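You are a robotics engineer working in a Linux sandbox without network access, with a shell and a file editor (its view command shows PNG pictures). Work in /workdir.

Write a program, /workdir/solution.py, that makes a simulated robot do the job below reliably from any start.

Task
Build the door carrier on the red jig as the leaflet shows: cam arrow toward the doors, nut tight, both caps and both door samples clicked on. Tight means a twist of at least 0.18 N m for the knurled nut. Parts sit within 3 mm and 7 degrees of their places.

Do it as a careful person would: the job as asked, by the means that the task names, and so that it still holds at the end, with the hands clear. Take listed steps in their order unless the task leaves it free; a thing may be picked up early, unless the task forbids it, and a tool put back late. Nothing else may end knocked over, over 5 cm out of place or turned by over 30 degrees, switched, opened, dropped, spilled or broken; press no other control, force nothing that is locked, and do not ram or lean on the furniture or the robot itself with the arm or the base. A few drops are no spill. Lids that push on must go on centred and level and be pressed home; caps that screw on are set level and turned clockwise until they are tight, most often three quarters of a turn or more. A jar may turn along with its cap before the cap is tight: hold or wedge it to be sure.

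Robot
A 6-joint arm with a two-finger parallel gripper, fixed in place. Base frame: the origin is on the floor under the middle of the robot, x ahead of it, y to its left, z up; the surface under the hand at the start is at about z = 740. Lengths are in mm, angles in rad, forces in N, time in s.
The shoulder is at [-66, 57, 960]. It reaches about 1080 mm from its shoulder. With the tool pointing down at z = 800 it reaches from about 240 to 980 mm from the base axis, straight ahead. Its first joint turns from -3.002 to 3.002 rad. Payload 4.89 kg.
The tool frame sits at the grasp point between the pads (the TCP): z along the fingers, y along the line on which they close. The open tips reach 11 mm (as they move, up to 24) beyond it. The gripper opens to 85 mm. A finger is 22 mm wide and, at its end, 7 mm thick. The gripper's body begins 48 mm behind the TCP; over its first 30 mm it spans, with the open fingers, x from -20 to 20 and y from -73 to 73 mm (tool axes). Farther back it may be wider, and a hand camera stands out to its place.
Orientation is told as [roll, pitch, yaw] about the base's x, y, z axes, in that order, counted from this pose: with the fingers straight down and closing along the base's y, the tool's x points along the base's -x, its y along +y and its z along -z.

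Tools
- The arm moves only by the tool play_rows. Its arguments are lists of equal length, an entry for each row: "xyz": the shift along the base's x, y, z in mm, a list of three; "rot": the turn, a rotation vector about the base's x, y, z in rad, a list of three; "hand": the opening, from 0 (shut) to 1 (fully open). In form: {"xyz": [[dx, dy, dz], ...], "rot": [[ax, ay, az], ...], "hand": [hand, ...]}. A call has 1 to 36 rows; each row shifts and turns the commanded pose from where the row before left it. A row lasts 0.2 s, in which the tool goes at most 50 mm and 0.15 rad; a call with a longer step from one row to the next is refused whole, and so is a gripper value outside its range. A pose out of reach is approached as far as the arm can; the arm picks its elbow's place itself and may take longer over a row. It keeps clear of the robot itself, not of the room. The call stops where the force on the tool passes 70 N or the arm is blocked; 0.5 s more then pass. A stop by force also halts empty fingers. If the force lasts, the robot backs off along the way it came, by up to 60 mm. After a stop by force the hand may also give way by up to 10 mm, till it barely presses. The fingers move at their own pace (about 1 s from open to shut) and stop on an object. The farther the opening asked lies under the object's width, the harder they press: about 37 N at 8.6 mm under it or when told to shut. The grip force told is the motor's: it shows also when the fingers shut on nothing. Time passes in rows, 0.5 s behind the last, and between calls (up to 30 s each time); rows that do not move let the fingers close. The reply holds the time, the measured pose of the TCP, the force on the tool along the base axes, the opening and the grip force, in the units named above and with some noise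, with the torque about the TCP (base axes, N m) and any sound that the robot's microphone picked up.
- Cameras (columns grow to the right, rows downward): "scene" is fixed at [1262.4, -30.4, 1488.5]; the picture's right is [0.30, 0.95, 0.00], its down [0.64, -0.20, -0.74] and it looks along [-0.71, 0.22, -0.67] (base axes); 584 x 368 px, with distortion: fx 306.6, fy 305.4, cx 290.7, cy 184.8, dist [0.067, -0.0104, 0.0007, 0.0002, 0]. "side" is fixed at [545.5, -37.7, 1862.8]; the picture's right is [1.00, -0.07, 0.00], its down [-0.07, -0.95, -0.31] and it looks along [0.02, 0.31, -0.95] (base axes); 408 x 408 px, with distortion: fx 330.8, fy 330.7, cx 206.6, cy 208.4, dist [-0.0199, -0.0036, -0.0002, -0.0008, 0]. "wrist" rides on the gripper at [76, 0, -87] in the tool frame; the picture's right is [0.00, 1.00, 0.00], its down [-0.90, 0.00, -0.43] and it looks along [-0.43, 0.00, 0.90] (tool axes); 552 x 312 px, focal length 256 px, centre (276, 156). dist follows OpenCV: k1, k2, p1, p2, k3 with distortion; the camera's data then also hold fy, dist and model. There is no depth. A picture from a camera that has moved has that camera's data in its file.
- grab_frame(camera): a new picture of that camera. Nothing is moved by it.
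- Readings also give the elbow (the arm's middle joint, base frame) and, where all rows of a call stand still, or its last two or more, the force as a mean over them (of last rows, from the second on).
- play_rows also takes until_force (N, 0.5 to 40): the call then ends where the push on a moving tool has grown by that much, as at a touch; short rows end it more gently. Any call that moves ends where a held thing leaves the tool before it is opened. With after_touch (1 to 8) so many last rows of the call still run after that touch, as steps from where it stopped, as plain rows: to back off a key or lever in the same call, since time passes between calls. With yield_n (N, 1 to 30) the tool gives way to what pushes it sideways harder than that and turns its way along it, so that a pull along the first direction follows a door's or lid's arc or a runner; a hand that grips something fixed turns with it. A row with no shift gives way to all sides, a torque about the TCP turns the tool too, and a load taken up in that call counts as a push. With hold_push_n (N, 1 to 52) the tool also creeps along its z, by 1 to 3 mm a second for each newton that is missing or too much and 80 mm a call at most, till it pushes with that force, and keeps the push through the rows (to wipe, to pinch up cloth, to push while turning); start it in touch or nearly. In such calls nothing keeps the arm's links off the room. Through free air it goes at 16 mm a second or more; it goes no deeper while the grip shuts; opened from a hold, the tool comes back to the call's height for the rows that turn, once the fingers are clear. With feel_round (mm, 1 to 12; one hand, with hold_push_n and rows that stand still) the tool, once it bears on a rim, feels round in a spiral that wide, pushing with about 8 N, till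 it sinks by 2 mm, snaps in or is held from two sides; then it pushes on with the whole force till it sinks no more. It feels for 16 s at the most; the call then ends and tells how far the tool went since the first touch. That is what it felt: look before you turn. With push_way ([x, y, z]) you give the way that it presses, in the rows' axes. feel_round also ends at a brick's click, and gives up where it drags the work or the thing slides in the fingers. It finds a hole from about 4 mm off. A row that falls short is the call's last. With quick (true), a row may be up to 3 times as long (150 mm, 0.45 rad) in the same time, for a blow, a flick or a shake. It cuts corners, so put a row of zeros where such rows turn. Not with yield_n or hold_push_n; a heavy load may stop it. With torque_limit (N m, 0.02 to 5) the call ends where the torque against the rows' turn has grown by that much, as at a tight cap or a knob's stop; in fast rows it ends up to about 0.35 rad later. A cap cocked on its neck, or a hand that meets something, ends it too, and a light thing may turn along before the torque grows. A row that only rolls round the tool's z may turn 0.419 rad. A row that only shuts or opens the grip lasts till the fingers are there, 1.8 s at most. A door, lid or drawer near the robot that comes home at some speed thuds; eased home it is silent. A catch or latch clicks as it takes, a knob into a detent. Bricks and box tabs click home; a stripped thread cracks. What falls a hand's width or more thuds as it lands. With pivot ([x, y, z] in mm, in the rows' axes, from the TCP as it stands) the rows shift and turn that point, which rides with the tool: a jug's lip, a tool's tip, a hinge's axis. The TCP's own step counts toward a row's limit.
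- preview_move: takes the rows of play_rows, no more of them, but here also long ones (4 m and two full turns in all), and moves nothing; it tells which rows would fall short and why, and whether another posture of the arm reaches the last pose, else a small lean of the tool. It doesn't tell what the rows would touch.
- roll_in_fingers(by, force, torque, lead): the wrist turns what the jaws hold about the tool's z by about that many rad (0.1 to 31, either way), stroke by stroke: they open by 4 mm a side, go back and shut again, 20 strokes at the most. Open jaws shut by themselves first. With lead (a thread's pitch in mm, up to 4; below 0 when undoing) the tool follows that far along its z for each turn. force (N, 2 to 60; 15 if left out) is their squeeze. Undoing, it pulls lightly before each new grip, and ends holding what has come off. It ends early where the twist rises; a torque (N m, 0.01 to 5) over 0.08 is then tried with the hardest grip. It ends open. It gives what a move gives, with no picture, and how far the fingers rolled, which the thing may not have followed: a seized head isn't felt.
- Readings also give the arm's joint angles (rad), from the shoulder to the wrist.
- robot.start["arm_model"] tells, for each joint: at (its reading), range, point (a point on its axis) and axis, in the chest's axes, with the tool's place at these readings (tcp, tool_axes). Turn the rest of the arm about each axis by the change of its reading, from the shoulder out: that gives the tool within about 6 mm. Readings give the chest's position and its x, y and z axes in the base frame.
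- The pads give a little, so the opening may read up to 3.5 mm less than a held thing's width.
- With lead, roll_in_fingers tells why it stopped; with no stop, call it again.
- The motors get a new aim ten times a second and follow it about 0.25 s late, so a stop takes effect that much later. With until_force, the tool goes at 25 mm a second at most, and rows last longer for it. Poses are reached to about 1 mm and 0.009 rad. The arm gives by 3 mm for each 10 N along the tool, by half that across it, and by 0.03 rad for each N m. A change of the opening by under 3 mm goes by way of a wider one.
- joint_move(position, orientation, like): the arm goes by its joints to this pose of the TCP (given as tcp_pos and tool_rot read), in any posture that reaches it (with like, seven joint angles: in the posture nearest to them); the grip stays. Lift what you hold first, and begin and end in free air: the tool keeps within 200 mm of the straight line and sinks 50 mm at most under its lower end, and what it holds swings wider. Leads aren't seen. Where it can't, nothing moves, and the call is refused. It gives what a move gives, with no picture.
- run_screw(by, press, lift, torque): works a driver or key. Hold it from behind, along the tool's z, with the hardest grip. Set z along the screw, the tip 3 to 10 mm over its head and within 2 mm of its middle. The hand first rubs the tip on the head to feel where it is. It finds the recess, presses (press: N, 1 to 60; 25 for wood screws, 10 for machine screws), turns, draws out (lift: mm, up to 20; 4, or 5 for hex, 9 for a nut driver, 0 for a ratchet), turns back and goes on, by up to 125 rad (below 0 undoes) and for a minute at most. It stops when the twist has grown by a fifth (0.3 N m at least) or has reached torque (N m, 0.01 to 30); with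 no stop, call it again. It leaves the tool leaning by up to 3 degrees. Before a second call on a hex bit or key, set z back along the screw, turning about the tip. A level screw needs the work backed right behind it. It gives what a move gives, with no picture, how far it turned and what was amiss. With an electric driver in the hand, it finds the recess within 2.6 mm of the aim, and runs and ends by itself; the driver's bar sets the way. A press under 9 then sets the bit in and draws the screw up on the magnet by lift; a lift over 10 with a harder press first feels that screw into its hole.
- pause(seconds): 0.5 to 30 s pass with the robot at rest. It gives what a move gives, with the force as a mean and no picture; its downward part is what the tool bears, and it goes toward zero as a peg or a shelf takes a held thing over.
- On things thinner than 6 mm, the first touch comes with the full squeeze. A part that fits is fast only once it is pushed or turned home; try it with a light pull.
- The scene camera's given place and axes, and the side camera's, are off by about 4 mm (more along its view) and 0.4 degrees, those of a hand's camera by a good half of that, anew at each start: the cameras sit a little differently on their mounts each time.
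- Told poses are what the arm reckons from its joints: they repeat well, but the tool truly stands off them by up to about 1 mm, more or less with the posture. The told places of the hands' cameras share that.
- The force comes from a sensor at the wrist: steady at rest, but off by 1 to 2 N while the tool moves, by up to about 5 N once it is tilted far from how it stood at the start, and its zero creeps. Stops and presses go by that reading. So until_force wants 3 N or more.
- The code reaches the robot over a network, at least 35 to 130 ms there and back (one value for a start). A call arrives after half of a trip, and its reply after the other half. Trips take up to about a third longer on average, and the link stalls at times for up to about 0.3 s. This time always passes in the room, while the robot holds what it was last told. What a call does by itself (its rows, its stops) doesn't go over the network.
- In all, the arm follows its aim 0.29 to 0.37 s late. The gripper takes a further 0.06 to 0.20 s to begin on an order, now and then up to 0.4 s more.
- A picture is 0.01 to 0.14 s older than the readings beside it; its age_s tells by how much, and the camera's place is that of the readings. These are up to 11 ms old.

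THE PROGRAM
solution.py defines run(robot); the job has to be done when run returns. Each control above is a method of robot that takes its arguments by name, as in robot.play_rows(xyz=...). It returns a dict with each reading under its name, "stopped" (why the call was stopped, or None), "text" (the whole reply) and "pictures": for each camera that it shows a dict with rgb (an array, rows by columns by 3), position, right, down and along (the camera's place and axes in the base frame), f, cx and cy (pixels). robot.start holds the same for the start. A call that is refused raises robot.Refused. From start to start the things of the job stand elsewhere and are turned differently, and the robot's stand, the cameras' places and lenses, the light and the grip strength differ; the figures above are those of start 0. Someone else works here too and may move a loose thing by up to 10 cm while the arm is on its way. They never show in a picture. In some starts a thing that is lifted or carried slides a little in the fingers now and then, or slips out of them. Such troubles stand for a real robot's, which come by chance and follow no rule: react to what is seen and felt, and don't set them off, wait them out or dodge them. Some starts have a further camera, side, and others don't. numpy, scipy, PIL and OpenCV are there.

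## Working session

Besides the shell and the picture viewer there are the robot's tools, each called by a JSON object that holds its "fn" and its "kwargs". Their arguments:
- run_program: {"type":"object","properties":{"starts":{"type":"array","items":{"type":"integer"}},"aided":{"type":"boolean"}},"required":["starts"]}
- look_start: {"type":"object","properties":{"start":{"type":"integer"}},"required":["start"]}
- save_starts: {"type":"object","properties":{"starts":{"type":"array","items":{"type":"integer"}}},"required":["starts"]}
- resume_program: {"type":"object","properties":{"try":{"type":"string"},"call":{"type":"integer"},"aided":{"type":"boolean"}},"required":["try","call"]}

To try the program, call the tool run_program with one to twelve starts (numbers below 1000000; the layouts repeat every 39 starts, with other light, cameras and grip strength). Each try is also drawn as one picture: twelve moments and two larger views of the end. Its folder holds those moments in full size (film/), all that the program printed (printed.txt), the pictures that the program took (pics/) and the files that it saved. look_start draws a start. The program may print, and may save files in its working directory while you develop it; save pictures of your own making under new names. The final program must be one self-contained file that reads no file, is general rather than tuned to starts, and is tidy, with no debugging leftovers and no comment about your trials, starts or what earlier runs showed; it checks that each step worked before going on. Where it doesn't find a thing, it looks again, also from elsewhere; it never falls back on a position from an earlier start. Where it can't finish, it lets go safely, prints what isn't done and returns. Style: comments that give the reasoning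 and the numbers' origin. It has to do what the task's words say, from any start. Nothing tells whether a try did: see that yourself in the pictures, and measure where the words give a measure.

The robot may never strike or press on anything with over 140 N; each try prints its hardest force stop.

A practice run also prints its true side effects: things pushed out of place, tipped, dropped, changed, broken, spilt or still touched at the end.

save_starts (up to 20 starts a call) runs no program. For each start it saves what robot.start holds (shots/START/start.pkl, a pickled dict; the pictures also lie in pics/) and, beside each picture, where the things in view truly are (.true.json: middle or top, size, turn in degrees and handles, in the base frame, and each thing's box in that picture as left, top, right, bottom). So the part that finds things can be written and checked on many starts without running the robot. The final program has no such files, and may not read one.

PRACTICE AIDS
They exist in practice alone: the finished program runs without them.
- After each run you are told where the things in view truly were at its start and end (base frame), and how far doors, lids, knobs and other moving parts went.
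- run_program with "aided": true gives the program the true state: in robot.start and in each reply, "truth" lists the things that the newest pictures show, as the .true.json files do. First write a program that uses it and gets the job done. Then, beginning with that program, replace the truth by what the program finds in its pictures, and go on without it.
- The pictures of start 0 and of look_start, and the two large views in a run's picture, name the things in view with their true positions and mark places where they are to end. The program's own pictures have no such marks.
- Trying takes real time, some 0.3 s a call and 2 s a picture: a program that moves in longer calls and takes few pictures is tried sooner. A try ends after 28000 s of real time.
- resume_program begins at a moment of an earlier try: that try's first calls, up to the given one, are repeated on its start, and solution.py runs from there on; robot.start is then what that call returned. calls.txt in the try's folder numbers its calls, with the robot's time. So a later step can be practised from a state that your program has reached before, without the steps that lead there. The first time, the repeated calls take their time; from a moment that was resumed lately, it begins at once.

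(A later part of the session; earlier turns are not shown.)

```bash
cd /workdir; cat src/g_grasp*
```

```text
# ======================================================================================
# Choosing how to hold a part
# ======================================================================================

def holder_handles(side):
    return [(Y, 44.8, [(28, -6.5 * side, 14), (40, -6.5 * side, 14), (16, -6.5 * side, 14)], 0),
            (Z, 27.0, [(25, 0, 13.5), (25, -8 * side, 13.5), (25, 8 * side, 13.5)], 0)]


# Opposite faces to grip: closing axis, width, points between them (the best first), and a
# cost for a poorer hold. A door goes on held by its panel, as fingers on its block or tongue would
# meet the holder before the click; those and its knob serve to stand it up after a fall.
# A damper's highest point serves where it lies against a board's edge.
HANDLES = {
    "arm": [(Y, 36.0, [(90, 0, -8.5), (64, 0, 0.7), (125, 0, -15.7), (150, 0, -15.7), (36, 0, 6.2), (10, 0, 6.2)], 0),
            (unit(np.array([22, 0, 62.2])), 11.8, [(90, 0, -8.5), (90, 10, -8.5), (90, -10, -8.5)], 0)],
    "left holder": holder_handles(-1),
    "right holder": holder_handles(1),
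    "door": [(Y, 22.4, [(25.5, -6.6, 88), (-25.5, -6.6, 88)], 0), (X, 25.0, [(0, 15, 86.5)], 1),
             (X, 20.5, [(0, 36, 86.5)], 1.5), (Z, 15.0, [(0, 36, 86.5)], 2), (X, 20.0, [(0, -32.5, 43)], 4),
             (Y, 17.8, [(47, -8.9, 88), (-47, -8.9, 88), (48, -8.9, 50), (-48, -8.9, 50), (0, -8.9, 12)], 0)],
    "damper": [(Y, 14.0, [(0, 0, 13), (0, 0, 9), (12, 0, 13), (-12, 0, 13), (0, 0, 15.4)], 0),
               (Z, 18.0, [(0, 0, 9)], 0), (X, 50.0, [(0, 3.5, 13.5), (0, -3.5, 13.5), (0, 0, 15.4)], 0.5)],
    "cam": [(flat(0, 0, 0, rad(turn))[:3, 1], 56.0, [(0, 0, 6), (0, 0, 8)], 0) for turn in (0, 18, -18, 36.5, -36.5)]
           + [(Z, 12.0, [(-18, 0, 6), (0, 18, 6), (0, -18, 6)], 0), (X, 69.2, [(6.6, 0, 6), (6.6, 0, 8)], 2)],
    "nut": [(Y, 33.0, [(0, 0, 7.5), (0, 0, 10)], 0)],
    "bush": [(Y, 26.0, [(0, 0, 4), (0, 0, 5.3)], 0)],
    "cap": [(Y, 20.0, [(0, 0, 7), (0, 0, 9.5)], 0)],
}
MOST_LEAN = rad(65)  # of the tool; any more and the wrist meets the table
SEAT_LEAN = rad(47)  # and this at a seat, where other parts stand round about
LEAST_SPARE = -2.0  # mm of reach; up to 4 mm from its full stretch the arm still follows to about 1 mm
STAND_OFF = 45.0  # mm back along the fingers, where the hand looks once more
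PUSH_GAP, PUSH_OPENING = 7.0, 55.0  # where the fingers come down to push the jig; they fit between its arms
PUSH_MOST = 105  # mm; a door and the way it goes in take no more


class Grasp:
    """The tool's pose G in the part's frame. `depth`: how far the tips reach past the point."""

    def __init__(self, kind, R, width, point, depth, offset=0.0, cost=0.0):
        self.kind, self.width, self.point = kind, width, point
        self.G = pose(point + R @ (offset, 0, depth - tip_reach(width)), R)
        outline = ((0, 0), (10, 0), (16.5, 6))  # of a finger's tip and shoulder: out from the pad, back from the end
        self.fingers = apply(self.G, [(x, side * (width / 2 + y), tip_reach(width) - up)
                                      for x in (-11, 0, 11) for y, up in outline for side in SIDES])
        self.cost = cost + 2.5 / depth + (offset / 9) ** 2

    def clear(self):
        """Whether the hand gets there and shuts without meeting the rest of the part."""
        shape = SHAPES[self.kind]
        x, y, z = apply(inv(self.G), np.r_[shape.skin, shape.points]).T
        x, y = np.abs(x), np.abs(y)  # the hand may come either way round
        return not any(((x < max(-low[0], high[0]) + 1) & (y > low[1]) & (y < high[1] + 1) & (z < high[2] + 1)).any()
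                       for low, high in hand_boxes(self.width + 12, self.width + 1.6))


@functools.lru_cache(None)
def grasps(kind, step):
    """For each way of turning the tool round the part, the grasps with that turn, best first."""
    groups = []
    for closing, width, points, cost in HANDLES[kind]:
        first = unit(np.cross(closing, np.cross(closing, Z if abs(closing[2]) < 0.9 else Y)))
        for angle, sign in itertools.product(rad(np.arange(0, 360, step)), (1, -1)):
            approach = apply(pose(turn=closing * angle), first)
            R = np.array([np.cross(sign * closing, approach), sign * closing, approach]).T
            groups.append(sorted((Grasp(kind, R, width, np.array(point, float), depth, offset, cost + 0.4 * rank)
                                  for rank, point in enumerate(points) for depth in (2, 2.7, 3.5, 5, 8, 10)
                                  for offset in (0, 4, -4, 8, -8)), key=lambda g: g.cost))
    return groups


def lean_of(T):
    return np.arccos(np.clip(-T[2, 2], -1, 1))


def gap_between(shape, T, other):
    """About how far a shape at T is from another thing; below zero they overlap."""
    points = np.r_[shape.corners, shape.skin[::3]]
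    return -other.shape.depth_inside(apply(inv(other.T) @ T, points)).max()


def spins(kind, T, step=15):
    return [T @ flat(0, 0, 0, a) for a in rad(np.arange(0, 360 if kind in ROUND else 1, step))]


def comes_to_rest(kind, up):
    """Which direction of a part points up in the end, if it is let go with `up` pointing up."""
    return rolled_down(kind, tuple(np.round(up, 3)))


@functools.lru_cache(None)
def rolled_down(kind, up):
    shape, up = SHAPES[kind], unit(np.array(up))
    for _ in range(60):
        near = np.r_[[up], apply(pose(turn=turn_between(Z, up)), unit(ring(circle(0.05, n=12), 1)))]
        heights = ((shape.centre - shape.corners) @ near.T).max(0)
        if heights.min() > heights[0] - 0.05:
            break
        up = near[heights.argmin()]
    return up


def is_rest(kind, up):
    if kind in ROUND:
        return any(abs(np.arcsin(rest[2, 2]) - np.arcsin(abs(up[2]) if kind in TWO_FACED else up[2])) < 0.14
                   for rest in rests(kind))
    return any(rest[2, :3] @ up > 0.98 for rest in rests(kind))


def tipping(kind, G):
    """(cost, the tool's turn) at which to let go of a part, so that it comes to lie as upright as can be.

    The tool leans best about its line of closing. Leaning across it, one finger ends under the part.
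    """
    shape, options = SHAPES[kind], []
    for axis, lean in itertools.product((Y, X), rad(np.arange(-52.5, 53, 7.5))):
        tool = pose(turn=axis * lean) @ pose(turn=DOWN)
        up = (G @ inv(tool))[:3, 2]
        end = comes_to_rest(kind, up)
        fall = turn_between(end, up)
        farther = apply(pose(turn=unit(fall) * rad(10)), up)  # it must still get there from 10 degrees farther off
        if is_rest(kind, end) and (np.linalg.norm(fall) < rad(8) or comes_to_rest(kind, farther) @ end > 0.95):
            left = np.arccos(np.clip(abs(end[2]) if kind in TWO_FACED else end[2], -1, 1))
            sinks = np.subtract(*((shape.centre - shape.corners) @ np.c_[up, end]).max(0))  # mm, of its centre
            cost = 6 * max(left - 0.2, 0) + 2.5 * max(1, sinks / 6) * fall @ fall + (2 + 2 * axis[0]) * lean ** 2
            options.append((cost, tool))
    return min(options, key=lambda o: o[0], default=(None, pose(turn=DOWN)))


class Visit:
    """How the hand gets to a pose and away: how wide it opens, and the shift back into free air."""

    def __init__(self, cost, T, opening, back):
        self.cost, self.T, self.opening, self.back = cost, T, opening, back
        self.spin = np.eye(4)  # at a seat, how a round part is turned in it


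Plan = collections.namedtuple("Plan", "cost thing grasp pick place")
Spot = collections.namedtuple("Spot", "at heights")  # a point on a level face, and the map of what stands round it


class Planner:
    """Chooses the grasp for a part, so that it suits both where it lies and where it is to go."""

    def __init__(self, hand):
        self.hand, self.world, self.kinematics = hand, hand.world, hand.kinematics

    def visit(self, thing, T, width, margins):
        """The best Visit to the tool pose T, opening by one of the margins on each side, or None."""
        def gap(shift, enough):
            return self.world.clearance(shifted(T, shift), boxes, [thing], enough)

        back, best, reaches, spare = -T[:3, 2], None, self.kinematics.reaches, self.kinematics.solve(T)[0]
        if spare < LEAST_SPARE:
            return None
        for k, margin in enumerate(margins):
            opening = min(width + 2 * margin, FULL_OPENING)
            boxes = hand_boxes(opening, width)
            if best and best.cost < 0.5 * k or gap(0 * Z, 1) < 0.5:
                continue
            beside = min(gap(shift + 4 * Z, 4) for shift in (0 * Z, 15 * back, 30 * back))
            for far in (STAND_OFF, 110) if beside > 0.5 else ():
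                if (reaches(shifted(T, far * back), 2) and reaches(shifted(T, far * back + 25 * Z))
                        and min(gap(far * back + up * Z, 4) for up in (0, 40, 90)) > 3):
                    cost = 0.5 * k + 0.5 * (4 - beside) + (far > STAND_OFF) + max(2 - spare, 0)
                    if not best or cost < best.cost:
                        best = Visit(cost, T, opening, far * back)
                    break
        return best

    def choose(self, thing, turns, place, thorough=False):
        """The cheapest Plan, or None. If a quick search finds none, a thorough one follows.

        turns(G): the cost of ending with the tool turned so in the part's frame, None if it can't.
        place(grasp): the Visit at the far end, or None.
        """
        step, most_turns, most_tries = (7.5, 1600, 12) if thorough else (15, 260, 4)
        margins = (6.5, 3.5, 2.5)[:2 + thorough]
        floor = max(thing.shape.lowest(thing.T), self.world.table)
        now = self.kinematics.lean_and_spin(self.hand.aim)[3]
        options, placed = [], {}
        around = [t for t in self.world.things if t is not thing and gap_between(thing.shape, thing.T, t) < 40]

        def fitting(T, group):
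            """Those grasps whose fingers keep off the ground and the neighbours."""
            points = apply(T, np.concatenate([grasp.fingers for grasp in group]))
            free = points[:, 2] > floor + 1
            for other in around:
                free[free] = other.shape.depth_inside(apply(inv(other.T), points[free])) < -0.5
            return itertools.compress(group, free.reshape(len(group), -1).all(1))

        for group in grasps(thing.kind, step):
            ends = [(T, T @ group[0].G) for T in spins(thing.kind, thing.T, step)]
            ends = [(T, A) for T, A in ends
                    if lean_of(A) < MOST_LEAN and self.kinematics.reaches(A, -8 - thing.shape.radius / 2)]
            far_cost = turns(group[0].G) if ends else None
            for T, A in ends if far_cost is not None else ():
                cost = far_cost + 2.2 * lean_of(A) ** 2 + 0.08 * abs(self.kinematics.lean_and_spin(A)[3] - now)
                cost += 3 * any(np.linalg.norm(rotvec(A @ inv(B))) < rad(20) for B in thing.shunned)
                options.append((cost, T, group))
        best = None
        for cost, T, group in sorted(options, key=lambda o: o[0])[:most_turns]:
            if best and cost + group[0].cost > best.cost:
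                continue
            tried, hopeless = 0, []
            for grasp in fitting(T, group):
                A = T @ grasp.G
                if tried == most_tries or best and cost + grasp.cost > best.cost:
                    break
                if (placed.get(grasp, True) is None or tuple(grasp.point) in hopeless or not grasp.clear
                        or not self.kinematics.reaches(A, LEAST_SPARE)):
                    continue
                gap = self.world.clearance(A, hand_boxes(grasp.width + 2 * margins[-1], grasp.width), [thing], 1)
                if gap < -10:  # more than another depth or offset would gain
                    hopeless.append(tuple(grasp.point))
                if gap > 0.5 and grasp not in placed:
                    placed[grasp] = place(grasp)
                tried += placed.get(grasp, True) is not None
                pick = gap > 0.5 and placed[grasp] and self.visit(thing, A, grasp.width, margins)
                if pick and (not best or cost + grasp.cost + pick.cost + placed[grasp].cost < best.cost):
                    best = Plan(cost + grasp.cost + pick.cost + placed[grasp].cost, thing, grasp, pick, placed[grasp])
        return best if best or thorough else self.choose(thing, turns, place, True)

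    def seat_visit(self, thing, step, G, width):
        """The best Visit that puts the part, held as G says, into its seat."""
        best = None
        ways = [(S, S @ G) for S in spins(thing.kind, step.seat(), 22.5)]
        ways = [(S, B, 0.1 * abs(self.kinematics.solve(B)[2])) for S, B in ways
                if self.kinematics.reaches(shifted(B, -step.way() * (step.entry + 22)))]
        for S, B, cost in sorted(ways, key=lambda w: w[2]):
            visit = self.visit(thing, B, width, (4, 2.5)) if not best or cost < best.cost else None
            if visit and (not best or visit.cost + cost < best.cost):
                best, visit.cost, visit.spin = visit, visit.cost + cost, inv(step.seat()) @ S
        return best

    def direct(self, thing, step):
        """A grasp that takes the part straight to its seat."""
        def turns(G):
            lean, seats = lean_of(G), spins(thing.kind, step.seat(), 45)
            reached = lean < SEAT_LEAN and any(self.kinematics.reaches(S @ G, -8) for S in seats)
            return 4 * lean ** 2 if reached else None

        def place(grasp):
            if grasp.fingers[:, 2].min() >= step.floor:
                return self.seat_visit(thing, step, grasp.G, grasp.width)
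        return self.choose(thing, turns, place)

    def free_spots(self, thing, due=False, for_hand=None):
        """Other places on the table and the boards, roomy, in easy reach and off the edges, the best first.

        A part that is due does not stay there, so at need it may lie where later parts will stand.
        One that makes way for the hand at a pose must not end under its wrist, which is 62 mm round.
        """
        world, spots, low_points = self.world, [], []
        if for_hand is not None:
            joints = self.kinematics.solve(for_hand)[3]
            low_points = [p for p in (*np.linspace(for_hand[:3, 3], joints[0], 6), *joints)
                          if p[2] < world.table + 2 * thing.shape.radius + 80]
        for reserved in [world.reserved] + [()] * due:
            heights = world.heights([8], [thing], reserved)[0] + 1e3 * (world.top <= 0)
            faces = [(np.abs(heights - level) < 0.5).astype(np.uint8) for level in (world.table, world.table + SLAB)]
            room = world.CELL * sum(cv2.distanceTransform(face, cv2.DIST_L2, 5) for face in faces)
            xy = world.CORNER + world.CELL * np.argwhere(room > min(thing.shape.radius + 8, 45))
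            out, away = level_distance(xy, self.kinematics.foot), level_distance(xy, thing.middle)
            cells, plenty = world.cells(xy), thing.shape.radius + 85
            rating = (np.minimum(room[cells], plenty) + 0.6 * np.minimum(world.top[cells], plenty)
                      + 0.3 * np.minimum(world.room[cells], 170) - 0.05 * away - 40 * (away < 50)
                      - np.maximum(np.abs(out - 600) - 170, 0))
            rating[out > FARTHEST] = -np.inf
            for point in low_points:
                rating[level_distance(xy, point) < thing.shape.radius + 70] = -np.inf
            for _ in range(7):
                for spot in spots:
                    rating[level_distance(xy, spot.at) < 70] = -np.inf
                if np.isfinite(rating).any():
                    best = xy[rating.argmax()]
                    spots.append(Spot(np.r_[best, heights[world.cells(best)]], heights))
        return spots

    def has_room(self, shape, T, spot):
        """Whether a part at T is clear of what stands round the spot, and borne where it is low."""
        points = apply(T, shape.skin[::3])
        under = spot.heights[self.world.cells(points)]
        return (under < points[:, 2] + 0.5).all() and (under[points[:, 2] < spot.at[2] + 6] > spot.at[2] - 0.5).all()

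    def lies_handy(self, thing, T):
        """Whether a part that lies at T, should that be on its side, can be gripped from its own top."""
        top, lean = T[:3, 2], np.clip(tilt_of(T) - rad(45), rad(45), MOST_LEAN)
        leaning = flat(*apply(T, thing.shape.centre), np.arctan2(-top[1], -top[0])) @ pose(turn=-Y * lean)
        tools = [leaning @ pose(Z * (thing.shape.radius / 2 + 28), DOWN) @ flat(0, 0, 0, spin) for spin in (0, np.pi)]
        return abs(top[2]) > 0.8 or any(
            self.kinematics.reaches(A, 25) and self.world.clearance(A, hand_boxes(60), [thing], 4) > 3 for A in tools)

    def table_visit(self, thing, G, width, tool, spots):
        """The best Visit that lays the part, held as G says, on a free spot, with the tool leaning as given."""
        best, shape, half = None, thing.shape, width / 2 + 12.5  # to the outside of a finger that has let go
        held, tips = tool @ inv(G), ring(rect(-11, 11, -half, half), tip_reach(width))
        fallen = pose(turn=turn_between(held[:3, :3] @ comes_to_rest(thing.kind, held[2, :3]), Z)) @ held
        for k, spot in enumerate(spots):
            for yaw in rad(np.arange(0, 360, 30)):
                T, end = (shape.lying(flat(0, 0, 0, yaw) @ R, *spot.at) for R in (held, fallen))
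                lacking = spot.at[2] + 1 - apply(T @ G, tips)[:, 2].min()
                cost = 0.15 * k + 0.1 * abs(self.kinematics.solve(T @ G)[2]) + 0.3 * max(lacking, 0)
                if (lacking < 4 and (not best or cost < best.cost)
                        and self.has_room(shape, T, spot) and self.has_room(shape, end, spot)):
                    visit = self.visit(thing, shifted(T @ G, Z * max(lacking, 0)), width, (5,))
                    cost += 3 * (visit is None or not self.lies_handy(thing, end))
                    if visit and (not best or visit.cost + cost < best.cost):
                        best, visit.cost = visit, visit.cost + cost
            if best and best.cost < 0.15 * k + 0.6:
                break
        return best

    def by_way_of_table(self, thing, due, for_hand=None):
        """A grasp that lays the part down elsewhere, more upright than it is if it isn't."""
        spots = self.free_spots(thing, due, for_hand)
        best_tipping = functools.lru_cache(None)(lambda R: tipping(thing.kind, pose(turn=np.reshape(R, (3, 3)))))

        def place(grasp):
            return self.table_visit(thing, grasp.G, grasp.width, best_tipping(tuple(grasp.G[:3, :3].flat))[1], spots)
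        return self.choose(thing, lambda G: best_tipping(tuple(G[:3, :3].flat))[0], place)

    def way_out(self, back):
        """The shortest shift after which the hand can lift its load straight up; at need it backs out."""
        world, hand, thing = self.world, self.hand, self.hand.held
        gaps = {t: gap_between(thing.shape, thing.T, t) for t in world.things if t is not thing}

        def free(shift):
            """The load keeps 3 mm clear, or about as clear as it lies."""
            T = shifted(hand.T, shift)
            return world.clearance(T, hand_boxes(hand.opening), [thing], 1) > 0.5 and all(
                gap_between(thing.shape, T @ hand.grip, t) > min(3, gap - 1.5) for t, gap in gaps.items() if gap < 120)

        for shift in [0 * Z, back, *np.concatenate([ring(circle(distance, n=12), 0) for distance in (15, 30, 50, 75)])]:
            way = [4 * Z + k * shift for k in (0.3, 0.6, 1) if shift.any()]
            way += [shift + up * Z for up in range(15, 130, 8)]
            if self.kinematics.reaches(shifted(hand.T, shift + 25 * Z), -5) and all(map(free, way)):
                return shift
        return back

    def easiest_pick(self, thing, among):
        """The best Plan to pick the part up at all, if only these other things stood about."""
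        present, self.world.things = self.world.things, among
        plan = self.choose(thing, lambda G: 0.0, lambda grasp: Visit(0.0, None, None, None))
        self.world.things = present
        return plan or Plan(np.inf, thing, None, None, None)

    def blockers(self, thing):
        """Loose neighbours without which the part could be picked up, the most hindering first,
        each with the tool's pose for that. A hand that leans far rises by only 1 in 2.5."""
        world = self.world
        plans = {other: self.easiest_pick(thing, [t for t in world.things if t is not other])
                 for other in world.loose() if other is not thing
                 and gap_between(thing.shape, thing.T, other) < 2.5 * (other.skin[0, 2] - world.table) + 50}
        return [(other, plan.pick.T) for other, plan in sorted(plans.items(), key=lambda p: p[1].cost) if plan.pick]

    def walled_in(self, thing, steps, T):
        """Whether a loose part would be in the way, or hard to get at, by the time that it is due.

        T is where the jig will stand, `steps` are those still to do.
        """
        due = max(k for k, step in enumerate(steps) if step.kind == thing.kind)
        jig = self.world.all("jig")[0]
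        future = [Thing("jig", T)] + [Thing(s.kind, T @ s.on_jig) for s in steps[:due] if s.kind != thing.kind]
        future += [Thing(t.kind, T @ inv(jig.T) @ t.T) for t in self.world.things if t.built]
        gap = min(gap_between(thing.shape, thing.T, t) for t in future)
        if gap > 100:
            return False
        left = [t for t in self.world.things if t.kind in (*BOARDS, "leaflet")]
        left += self.world.loose(*[s.kind for s in steps[due:]])
        cost = self.easiest_pick(thing, left + future).cost
        return (gap < 5 and T is not jig.T
                or cost > 3 and cost > 2 + min(self.easiest_pick(thing, self.world.things).cost, 1e3))

    def crowding(self, steps, T):
        """How badly the parts at the arms' ends would lack room or reach, with the jig at T."""
        cost, large = 0.0, self.world.all("leaflet", *BOARDS)
        for step in steps:
            if np.linalg.norm(step.on_jig[:2, 3]) > 100:
                shape, S = SHAPES[step.kind], T @ step.on_jig
                start = S @ pose(-step.along * (step.entry + 6))
                cost += max(0, *[7 - gap_between(shape, at, t) for at in (S, start) for t in large])
                turns = sorted((group[0].G for group in grasps(step.kind, 15)), key=lean_of)
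                shifts = 0 * Z, (start - S)[:3, 3] + 30 * Z
                lean = next((lean_of(G) for G in turns if lean_of(G) < SEAT_LEAN for spun in spins(step.kind, S, 45)
                             if all(self.kinematics.reaches(shifted(spun @ G, by), 4) for by in shifts)), np.pi)
                cost += 12 * max(lean - rad(16), 0)
        return cost

    def push(self, steps):
        """The shift of the jig that gives the steps room, if the first needs any, and the hand's pose for it.

        The fingers push side by side on the front edge of the jig's plate, either side of its
        centre of mass, so that it slides backward without turning.
        """
        world, jig, boxes = self.world, self.world.all("jig")[0], hand_boxes(PUSH_OPENING)
        if self.crowding(steps[:1], jig.T) < 1:
            return None
        starts = []
        for lean, yaw in itertools.product(rad([0, -10, -20, 10]), rad([-90, 90])):
            A = pose(turn=X * lean) @ flat(0, 0, 0, yaw) @ pose(turn=DOWN)
            tips = apply(A, [(x, 0, tip_reach(PUSH_OPENING)) for x in (-11, 11)])
            A = jig.T @ shifted(A, (0, -75.2 - PUSH_GAP - tips[:, 1].max(), 88 - tips[:, 2].min()))
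            if all(self.kinematics.reaches(B, 2) and world.clearance(B, boxes) > 1.5 for B in (A, shifted(A, 50 * Z))):
                starts.append(A)
        best, least = None, self.crowding(steps, jig.T) - 0.5
        for distance in range(15, PUSH_MOST + 1, 15) if starts else ():
            shift = distance * jig.T[:3, 1]
            T = shifted(jig.T, shift)
            if (min(gap_between(jig.shape, T, t) for t in world.all("leaflet", *BOARDS)) < 4
                    or world.top[world.cells(apply(T, jig.shape.solids[0][0]))].min() < 0):
                break
            cost = self.crowding(steps, T) + distance / 30
            if cost < least:
                best, least = (shift, starts[0]), cost
        return best
```

```bash
cd /workdir; cat src/h_steps* src/i_job*
```

```text
# ======================================================================================
# The leaflet's steps
# ======================================================================================

class Step:
    """One part to put on.

    base: the step whose part carries the seat; place: the seat in that part's frame;
    entry: how far before the seat the part first meets something; along: the way it goes in;
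    floor: the least height of the fingers on the part, to clear what lies round the seat and to guide it well.
    """

    def __init__(self, kind, name, base=None, place=None, entry=0.0, floor=-np.inf, along=-Z):
        self.kind, self.name, self.base, self.place = kind, name, base, place
        self.entry, self.floor, self.along = entry, floor, along
        self.on_jig = base.on_jig @ place if base else np.eye(4)
        self.part = None  # the thing, once it is on

    def seat(self):
        return self.base.part.T @ self.place

    def way(self):
        return self.seat()[:3, :3] @ self.along


def leaflet_steps(jig):
    """The parts in the leaflet's order. Heights follow from the stack of parts under each."""
    def pair(kind, base, place, **more):
        return {side: Step(kind.format(word), f"{word} {kind.split()[-1]}", base[side], place(side), **more)
                for side, word in SIDES.items()}

    stand = Step("jig", "jig")
    stand.part = jig
    on_jig = dict.fromkeys(SIDES, stand)
    arms = pair("arm", on_jig, arm_seat, entry=17)
    dampers = pair("damper", on_jig, lambda side: flat(33 * side, 44.7, 100, rad(90 - 90 * side)), entry=9, floor=9.4)
    cam = Step("cam", "cam", stand, flat(0, 0, 112.8, rad(-90)), entry=26, floor=1)
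    nut = Step("nut", "nut", stand, flat(0, 0, 124.8), entry=14, floor=2)
    bushes = pair("bush", arms, lambda side: flat(182, 0, -9.5), entry=46, floor=1)
    holders = pair("{} holder", arms, lambda side: flat(182, 0, -1.5, rad(-90 * side)), entry=38, floor=3)
    caps = pair("cap", arms, lambda side: flat(182, 0, 26.8), entry=10, floor=1)
    doors = pair("door", holders, lambda side: flat(85.7, 0, -74.6, rad(90)), entry=27, floor=60, along=Y)
    return [*arms.values(), *dampers.values(), cam, nut,
            *bushes.values(), *holders.values(), *caps.values(), *doors.values()]


# ======================================================================================
# Doing the job
# ======================================================================================

class Job:
    ATTEMPTS = 8  # for each step

    def __init__(self, robot):
        self.world = World(Kinematics(robot.start))
        self.hand = Hand(robot, self.world)
        self.scout, self.planner = Scout(self.hand), Planner(self.hand)
        self.steps = []
        self.grasp = None  # how the held part was meant to be gripped

    @property
    def to_do(self):
        return [step for step in self.steps if not step.part]

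    # ---- taking a part up and laying it down

    def take_hold(self, plan):
        """Shut the fingers on a part, and measure how it sits between them."""
        world, hand, thing, grasp, visit = self.world, self.hand, plan.thing, plan.grasp, plan.pick
        thing.T, thing.doubtful = visit.T @ inv(grasp.G), True
        hand.come_down(shifted(visit.T, visit.back), visit.opening)
        sigma = [2, 2, 0.3, 0, 0, 0.04] if thing.level else [1.5, 1.5, 0.6, 0.02, 0.02, 0.03]
        seen = refit(world, thing, [hand.picture()], sigma, pivot=grasp.G[:3, 3])
        if seen.score < 0.35:
            raise Trouble(f"the {thing.kind} is not where it was")
        thing.T, goal = seen.T, seen.T @ grasp.G
        hand.settle(shifted(goal, visit.back))
        blocked = hand.touch((goal - hand.T)[:3, 3], 7) and np.linalg.norm((goal - hand.T)[:3, 3]) > 2.5
        if not blocked:
            hand.set_opening(grasp.width - 12)  # past the 8.6 mm that give the full squeeze
        if blocked or not -4.5 < hand.opening - grasp.width < 2:
            thing.shunned.append(goal)
            self.let_go(visit)
            raise Trouble(f"the fingers did not get round the {thing.kind}")
        # Shutting centres the part between the pads. A leaning one may also tip as they touch it.
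        closing = hand.T[:3, 1]
        thing.T = shifted(thing.T, closing * (closing @ (hand.T - goal)[:3, 3]))
        sigma = [1, 0.3, 0.3, 0.003, 0.01, 0.02] if thing.level else [1.5, 0.3, 1, 0.01, 0.06, 0.02]
        thing.T = refit(world, thing, [hand.picture()], sigma, axes=hand.T[:3, :3], pivot=grasp.G[:3, 3]).T
        hand.held, hand.grip, hand.width, self.grasp = thing, inv(hand.T) @ thing.T, hand.opening, grasp

    def pick(self, plan):
        """Grip a part and lift it clear, drawing it out first if it lies under an overhang."""
        hand, thing = self.hand, plan.thing
        self.take_hold(plan)
        out = self.planner.way_out(plan.pick.back)
        if any(hand.touch(shift, 14) for shift in ([4 * Z, out] if out.any() else [25 * Z])):
            thing.shunned.append(plan.pick.T)
            self.let_go(plan.pick)
            raise Trouble(f"the {thing.kind} does not come free")

    def let_go(self, visit):
        """Open as far as there is room, and back out along the fingers."""
        hand = self.hand
        hand.held = None
        hand.set_opening(visit.opening)
        hand.line(shifted(hand.aim, visit.back), 12)

    def lay_down(self, visit=None):
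        """Lay the held part on a free spot."""
        hand, planner, thing, G = self.hand, self.planner, self.hand.held, self.grasp.G
        visit = visit or planner.table_visit(thing, G, self.grasp.width, tipping(thing.kind, G)[1],
                                             planner.free_spots(thing, True))
        if visit is None:
            raise Trouble(f"there is no room to lay the {thing.kind} down")
        hand.come_down(shifted(visit.T, 15 * Z))
        hand.touch(-17 * Z, 5)
        self.let_go(visit)
        thing.shunned, thing.stray = [], False

    def put_aside(self, things):
        """Lay one of these parts on a free spot, or else a neighbour that keeps the hand from one.

        Returns whether it could.
        """
        planner = self.planner
        blockers = (blocker for thing in things for blocker in planner.blockers(thing))
        for thing, for_hand in itertools.chain([(thing, None) for thing in things], blockers):
            plan = planner.by_way_of_table(thing, thing.kind == self.to_do[0].kind, for_hand)
            if plan:
                self.pick(plan)
                self.lay_down(plan.place)
                self.scout.views, self.scout.refuted = [], []
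                self.scout.find_parts(thing.middle)
                return True
        return False

    def fetch(self, step):
        """Pick up a part for the step, held so that it can go to its seat.

        A stray one goes first if it can: it may block the seat, or get walled in by its twin.
        """
        def cost(plan):
            """Of two like parts, each goes to the seat that makes both ways short."""
            seats = [apply(self.scout.jig.T, s.on_jig[:3, 3]) for s in self.to_do if s.kind == step.kind]
            return plan.cost + np.subtract.reduce(np.linalg.norm(seats - plan.thing.middle, axis=1)) / 200

        for _ in range(6):
            strays = [t for t in self.world.loose(step.kind) if t.stray]
            things = strays or self.world.loose(step.kind)
            plans = [plan for plan in (self.planner.direct(thing, step) for thing in things) if plan]
            if plans:
                return self.pick(min(plans, key=cost))
            if not self.put_aside(things):
                if len(things) == len(self.world.loose(step.kind)):
                    break
                for thing in strays:
                    thing.stray = False
        for thing in self.world.loose(step.kind):
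            thing.doubtful = True
        raise Trouble(f"no grip takes the {step.kind} to its seat")

    # ---- room for the work

    def make_room(self):
        """Slide the jig if the next part would not fit in where it stands, and move what would be walled in."""
        world, hand, jig, steps = self.world, self.hand, self.scout.jig, self.to_do
        shift, start = self.planner.push(steps) or (None, None)
        T = jig.T if shift is None else shifted(jig.T, shift)
        world.reserved = [Thing("jig", T), *[Thing(step.kind, T @ step.on_jig) for step in steps],
                          *[Thing("door", T @ step.on_jig @ pose(-40 * Y)) for step in steps if step.kind == "door"]]
        if self.planner.crowding(steps, T) >= 1:  # a later step will have the jig slide back
            world.reserved.append(Thing("jig", T @ pose(PUSH_MOST * Y)))
        for _ in range(4) if shift is not None or steps[0].kind == "arm" else ():
            if not self.put_aside([t for t in world.loose() if self.planner.walled_in(t, steps, T)]):
                break
        if shift is None:
            return
        hand.come_down(shifted(start, 50 * Z), PUSH_OPENING)
        if refit(world, jig, [hand.picture()], [1.5, 1.5, 0.3, 0, 0, 0.005]).score < 0.4 or hand.touch(-50 * Z, 7):
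            raise Trouble("the jig is not where it was")
        stuck = hand.touch(shift + unit(shift) * (PUSH_GAP + 2), 40)  # it slides at 15 to 25 N; the arm gives by 2 mm
        world.move(jig, shifted(jig.T, (hand.T - start)[:3, 3] * (1, 1, 0) - unit(shift) * PUSH_GAP))
        hand.line(shifted(hand.aim, -unit(shift) * PUSH_GAP), 5)
        self.scout.views = []
        self.scout.refind(jig)
        if stuck:
            raise Trouble("the jig does not slide")

    # ---- putting a part on

    def check_grip(self, view):
        """Take over the held part's pose from the picture if it has slid in the fingers.

        A slide lets it sink and turn about the line of closing, never rise or move sideways.
        Its bevels shift its edges by up to 2 px as the light changes, so less than 3 px is no slide.
        """
        hand, thing = self.hand, self.hand.held
        how = dict(axes=hand.T[:3, :3], pivot=self.grasp.point)
        best = still = refit(self.world, thing, [view], [0.3, 0.3, 0.3, 0.003, 0.003, 0.003], **how)
        for scale in (1, 3):
            slid = refit(self.world, thing, [view], scale * np.array([1.2, 0.15, 2, 0.004, 0.06, 0.004]), **how)
            centre, gripped = (apply(slid.T, p) - apply(thing.T, p) for p in (thing.shape.centre, self.grasp.point))
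            sank = centre[2] < -0.5 and np.hypot(*gripped[:2]) < 2 - centre[2] / 2
            if (view.shift(thing.shape, still.T, slid.T) > 3 and slid.score > 1.12 * best.score
                    and (sank or slid.score > 1.8 * still.score)):
                best = slid
        if best.score < 0.25:
            raise Trouble(f"the {thing.kind} does not sit in the fingers as it did")
        if best is not still:
            thing.T, hand.grip = best.T, inv(hand.T) @ best.T

    def check_seat(self, step, view, least):
        """Measure the seat in the picture that shows the held part too, so that errors of the arm and
        the camera cancel. Returns whether the seat was there."""
        world, jig, base = self.world, self.scout.jig, step.base.part
        still, nudged_on = (refit(world, jig, [view], sigma, pivot=step.on_jig[:3, 3])
                            for sigma in ([1.2, 1.2, 0.3, 0, 0, 0.002], [3, 3, 0.3, 0, 0, 0.02]))
        seen = nudged_on if nudged_on.count > 150 and nudged_on.score > 1.1 * still.score else still
        if seen.count > 60:
            if seen.score < least:
                return False
            world.move(jig, seen.T)
        if base is not jig:  # an arm has 0.4 mm of play on its pins; a holder swivels by 3 degrees
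            seen = refit(world, base, [view], [0.7, 0.7, 0.3, 0, 0, 0.03 if step.kind == "door" else 0.004],
                         pivot=step.place[:3, 3] * (step.kind != "door"))
            base.T = seen.T
        return seen.score > least - 0.1

    def line_up(self, step):
        """Bring the held part before its seat and measure both. Returns the Visit."""
        hand, least = self.hand, 0.45
        for _ in range(4):
            visit = self.planner.seat_visit(hand.held, step, self.grasp.G, self.grasp.width)
            if visit is None:
                break
            # From 22 mm above, the camera sees the seat past the part. A door comes down before its holder.
            hand.come_down(self.aim_for(step, visit, step.entry + 6, 45 if step.kind == "door" else 16))
            view = hand.picture()
            before = hand.grip
            self.check_grip(view)
            if not self.check_seat(step, view, least):
                hand.rise(220)
                if not self.scout.refresh(self.scout.jig.middle):
                    least = 0.3
                elif self.planner.push([step]):
                    raise Trouble("the jig has been moved to where there is no room")
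            elif np.linalg.norm(rotvec(hand.grip @ inv(before))) < rad(4):
                return visit
        raise Trouble(f"the {step.kind} could not be lined up with its seat")

    def aim_for(self, step, visit, back=0.0, up=0.0):
        """The tool's pose with the held part so far before its seat."""
        return shifted(step.seat() @ visit.spin @ inv(self.hand.grip), up * Z - back * step.way())

    def short(self, step, visit):
        return (self.aim_for(step, visit) - self.hand.T)[:3, 3] @ step.way()

    def holds(self, way):
        """A light pull, 3 mm and so some 6 N: whether the part is fast."""
        hand, before = self.hand, self.hand.force
        hand.line(shifted(hand.aim, -3 * way), 1)
        pull = (hand.force - before) @ way
        hand.line(shifted(hand.aim, 3 * way), 1)
        return pull > 3.5

    def push_home(self, step, visit):
        """Push the held part along its way, feeling round where it catches. Returns whether it got home.

        Caps and doors click at 3 N, and the jig slides at 12 N or more, hence the light pushes.
        """
        hand, way, clicks = self.hand, step.way(), step.kind in ("cap", "door")
        rest = 8.5 if step.kind == "nut" else 0.0  # where the nut meets its thread
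        hand.heard = ""
        hand.touch(way * (max(self.short(step, visit), 0) + 3), 7)
        for reach in (3, 5):
            if self.short(step, visit) > rest + (2 if clicks else 4) and "snap" not in hand.heard:
                hand.play([hand.aim] * 2, hold_push_n=8 if step.kind == "door" else 10,
                          feel_round=reach, push_way=way.tolist())
        if clicks and "snap" not in hand.heard and self.short(step, visit) < 5:
            hand.touch(way * 4, 11)
            return "snap" in hand.heard or self.holds(way)
        return self.short(step, visit) < rest + 4 or clicks and "snap" in hand.heard

    def insert(self, step):
        """Line the held part up and slide it home, backing off to measure anew if it catches. Returns the Visit."""
        hand = self.hand
        for _ in range(3):
            visit = self.line_up(step)
            start = self.aim_for(step, visit, step.entry + 4)
            if not hand.line(start, 5, until_force=7):
                hand.settle(start)
                if self.push_home(step, visit):
                    return visit
            self.back_off(step, visit)
        raise Trouble(f"the {step.kind} does not go in")

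    def back_off(self, step, visit):
        hand = self.hand
        if hand.touch(step.way() * (self.short(step, visit) - step.entry - 8), 12):
            self.let_go(visit)
            raise Trouble(f"the {step.kind} is stuck short of its seat")

    def resume(self, step):
        """Grip a part that a trouble left on its way into the seat, and push it home.

        Returns the Visit, or None if the part is yet to be fetched or inserted.
        """
        for thing in self.world.loose(step.kind):
            short = np.clip((step.seat() - thing.T)[:3, 3] @ step.way(), 0, step.entry)
            on_its_way = alike(thing.kind, thing.T, shifted(step.seat(), -short * step.way()), 3, rad(7))
            plan = on_its_way and self.planner.direct(thing, step)
            if plan:
                self.take_hold(plan)
                if thing.kind in ROUND:
                    plan.pick.spin = flat(0, 0, 0, yaw_of(inv(step.seat()) @ thing.T))
                if self.push_home(step, plan.pick):
                    return plan.pick
                return self.back_off(step, plan.pick)

    def tighten(self, step, visit):
        """Run the nut down its 1.5 mm thread until the twist is 0.25 N m, well over the 0.18 asked."""
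        hand, nut = self.hand, self.hand.held
        if lean_of(hand.T) > rad(3) or np.hypot(*hand.grip[:2, 3]) > 1.5:  # the wrist must roll about the stud
            height = self.short(step, visit)
            self.let_go(visit)
            G = Grasp("nut", DOWN, self.grasp.width, 7.5 * Z, 5).G
            visit = self.planner.seat_visit(nut, step, G, self.grasp.width)
            if visit is None:
                raise Trouble("the hand cannot get over the stud")
            hand.grip = inv(G)
            hand.come_down(self.aim_for(step, visit, height + 30), visit.opening)
            if not self.check_seat(step, hand.picture(), 0.35):
                raise Trouble("the jig is not where it was")
            hand.settle(self.aim_for(step, visit, height + 30))
            hand.touch(-30 * Z, 7)
        hand.held, tight = None, False
        for _ in range(5):  # a call makes 2.5 of the 6 turns
            if not tight:
                stopped = hand.call("roll_in_fingers", by=31, force=15, torque=0.25, lead=1.5)["stopped"]
                tight = "rose to the torque" in (stopped or "")
        self.let_go(visit)
        if not tight:
            raise Trouble("the nut did not run down tight")

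    def seated(self, step, thing, views):
        """Whether the views show the part in its seat, well within the 3 mm and 7 degrees allowed.

        One that is perched on the seat's rim shows in a free fit, which then finds clearly more edges elsewhere.
        """
        seat, free = step.seat(), []
        for up in (5, 0):
            thing.T = shifted(seat, up * Z)
            free.append(refit(self.world, thing, views, [2.5, 2.5, 2.5, 0.08, 0.08, 0.06], pivot=thing.shape.centre))
        seen = refit(self.world, thing, views, [1, 1, 0.5, 0.005, 0.005, 0.02], pivot=(0, 0, 0))
        other = max(free, key=lambda f: f.score)
        if other.score > 1.2 * seen.score and max(view.shift(thing.shape, seen.T, other.T) for view in views) > 4:
            seen = other
        good = seen.score > 0.3 and alike(thing.kind, seen.T, seat, 2.8, rad(5))
        thing.T = pose((*seen.T[:2, 3], seat[2, 3]), Z * yaw_of(seen.T)) if good else seen.T
        return good

    def confirm(self, step, thing, from_above):
        """Add views of the released part's flanks to one from above, until two of them show it seated."""
        views, flank = [from_above], yaw_of(step.seat()) + np.pi / 2
        thing.T = step.seat()
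        for k in range(3):
            view = self.hand.look_at(thing.middle, 170, rad(40), flank + np.pi * k, thing, views)
            views += [view] if view else []
            if k:
                self.check_seat(step, views[-1], 0.3)
            if self.seated(step, thing, views[-2:]):
                step.part, thing.built, thing.doubtful = thing, True, False
                return
        raise Trouble(f"the {step.kind} is not seen in its seat")

    def put_on(self, step):
        visit = self.resume(step)
        if not self.hand.held:
            self.make_room()
            self.fetch(step)
        thing, visit = self.hand.held, visit or self.insert(step)
        if step.kind == "nut":
            self.tighten(step, visit)
        else:
            self.let_go(visit)
        self.confirm(step, thing, self.hand.picture())

    def review(self, step):
        """Look once more at a part that is on, and put it on again if it has left its seat."""
        thing = step.part
        if not thing:
            return self.put_on(step)
        view = self.hand.look_at(thing.middle, 150, rad(12), None, thing) or self.hand.picture()
        if not self.check_seat(step, view, 0.3):
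            raise Trouble("the jig is not where it was")
        step.part, thing.built, thing.doubtful = None, False, True
        self.confirm(step, thing, view)

    # ---- the whole

    def take_stock(self):
        """After a trouble: get clear, free the hand, and find what has moved or fallen."""
        hand, place = self.hand, self.hand.T[:3, 3]
        hand.rise(200)
        self.scout.refresh(place)
        if hand.held:
            self.lay_down()
        self.world.seats = [(step.kind, step.seat()) for step in self.to_do if step.base.part]
        self.scout.find_parts(place, fallen=True)

    def start_over(self):
        self.hand.rise(390)
        self.world.forget()
        self.hand.camera.mount, self.scout.views = np.eye(4), []

    def attempt(self, name, work, recover):
        """Do a piece of work, recovering and starting it anew after each trouble."""
        for attempt in range(self.ATTEMPTS):
            try:
                if attempt:
                    recover()
                return work()
            except TROUBLES as trouble:
                print(f"{name}: {trouble}")
        raise Trouble(f"the {name} did not work out in {self.ATTEMPTS} attempts")

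    def run(self):
        scout = self.scout
        self.attempt("survey", scout.survey, self.start_over)
        self.steps = leaflet_steps(scout.jig)
        self.attempt("search for the parts", lambda: scout.find_parts(scout.jig.middle), self.take_stock)
        for step in self.steps:
            self.attempt(step.name, lambda: self.put_on(step), self.take_stock)
            print(f"{step.name}: on")
        for step in self.steps:
            if step.kind == "damper":  # all else is clamped or clicked on by now; a jolt may have unseated these
                self.attempt(step.name, lambda: self.review(step), self.take_stock)

    def stand_clear(self):
        """Lay down what the hand holds, on a free spot or else right where it is, and lift the hand away."""
        hand = self.hand
        with contextlib.suppress(*TROUBLES):
            if hand.held:
                self.lay_down()
        with contextlib.suppress(*TROUBLES):
            if hand.held:
                hand.touch(Z * (self.world.table - hand.aim[2, 3]), 5)
                hand.held = None
                hand.set_opening(hand.opening + 10)
            hand.rise(330)


def run(robot):
    job = Job(robot)
    try:
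        job.run()
    except Trouble as trouble:
        print(f"Giving up: {trouble}. Not done: {', '.join(step.name for step in job.to_do) or 'everything'}.")
    else:
        print("The door carrier is built.")
    job.stand_clear()
```

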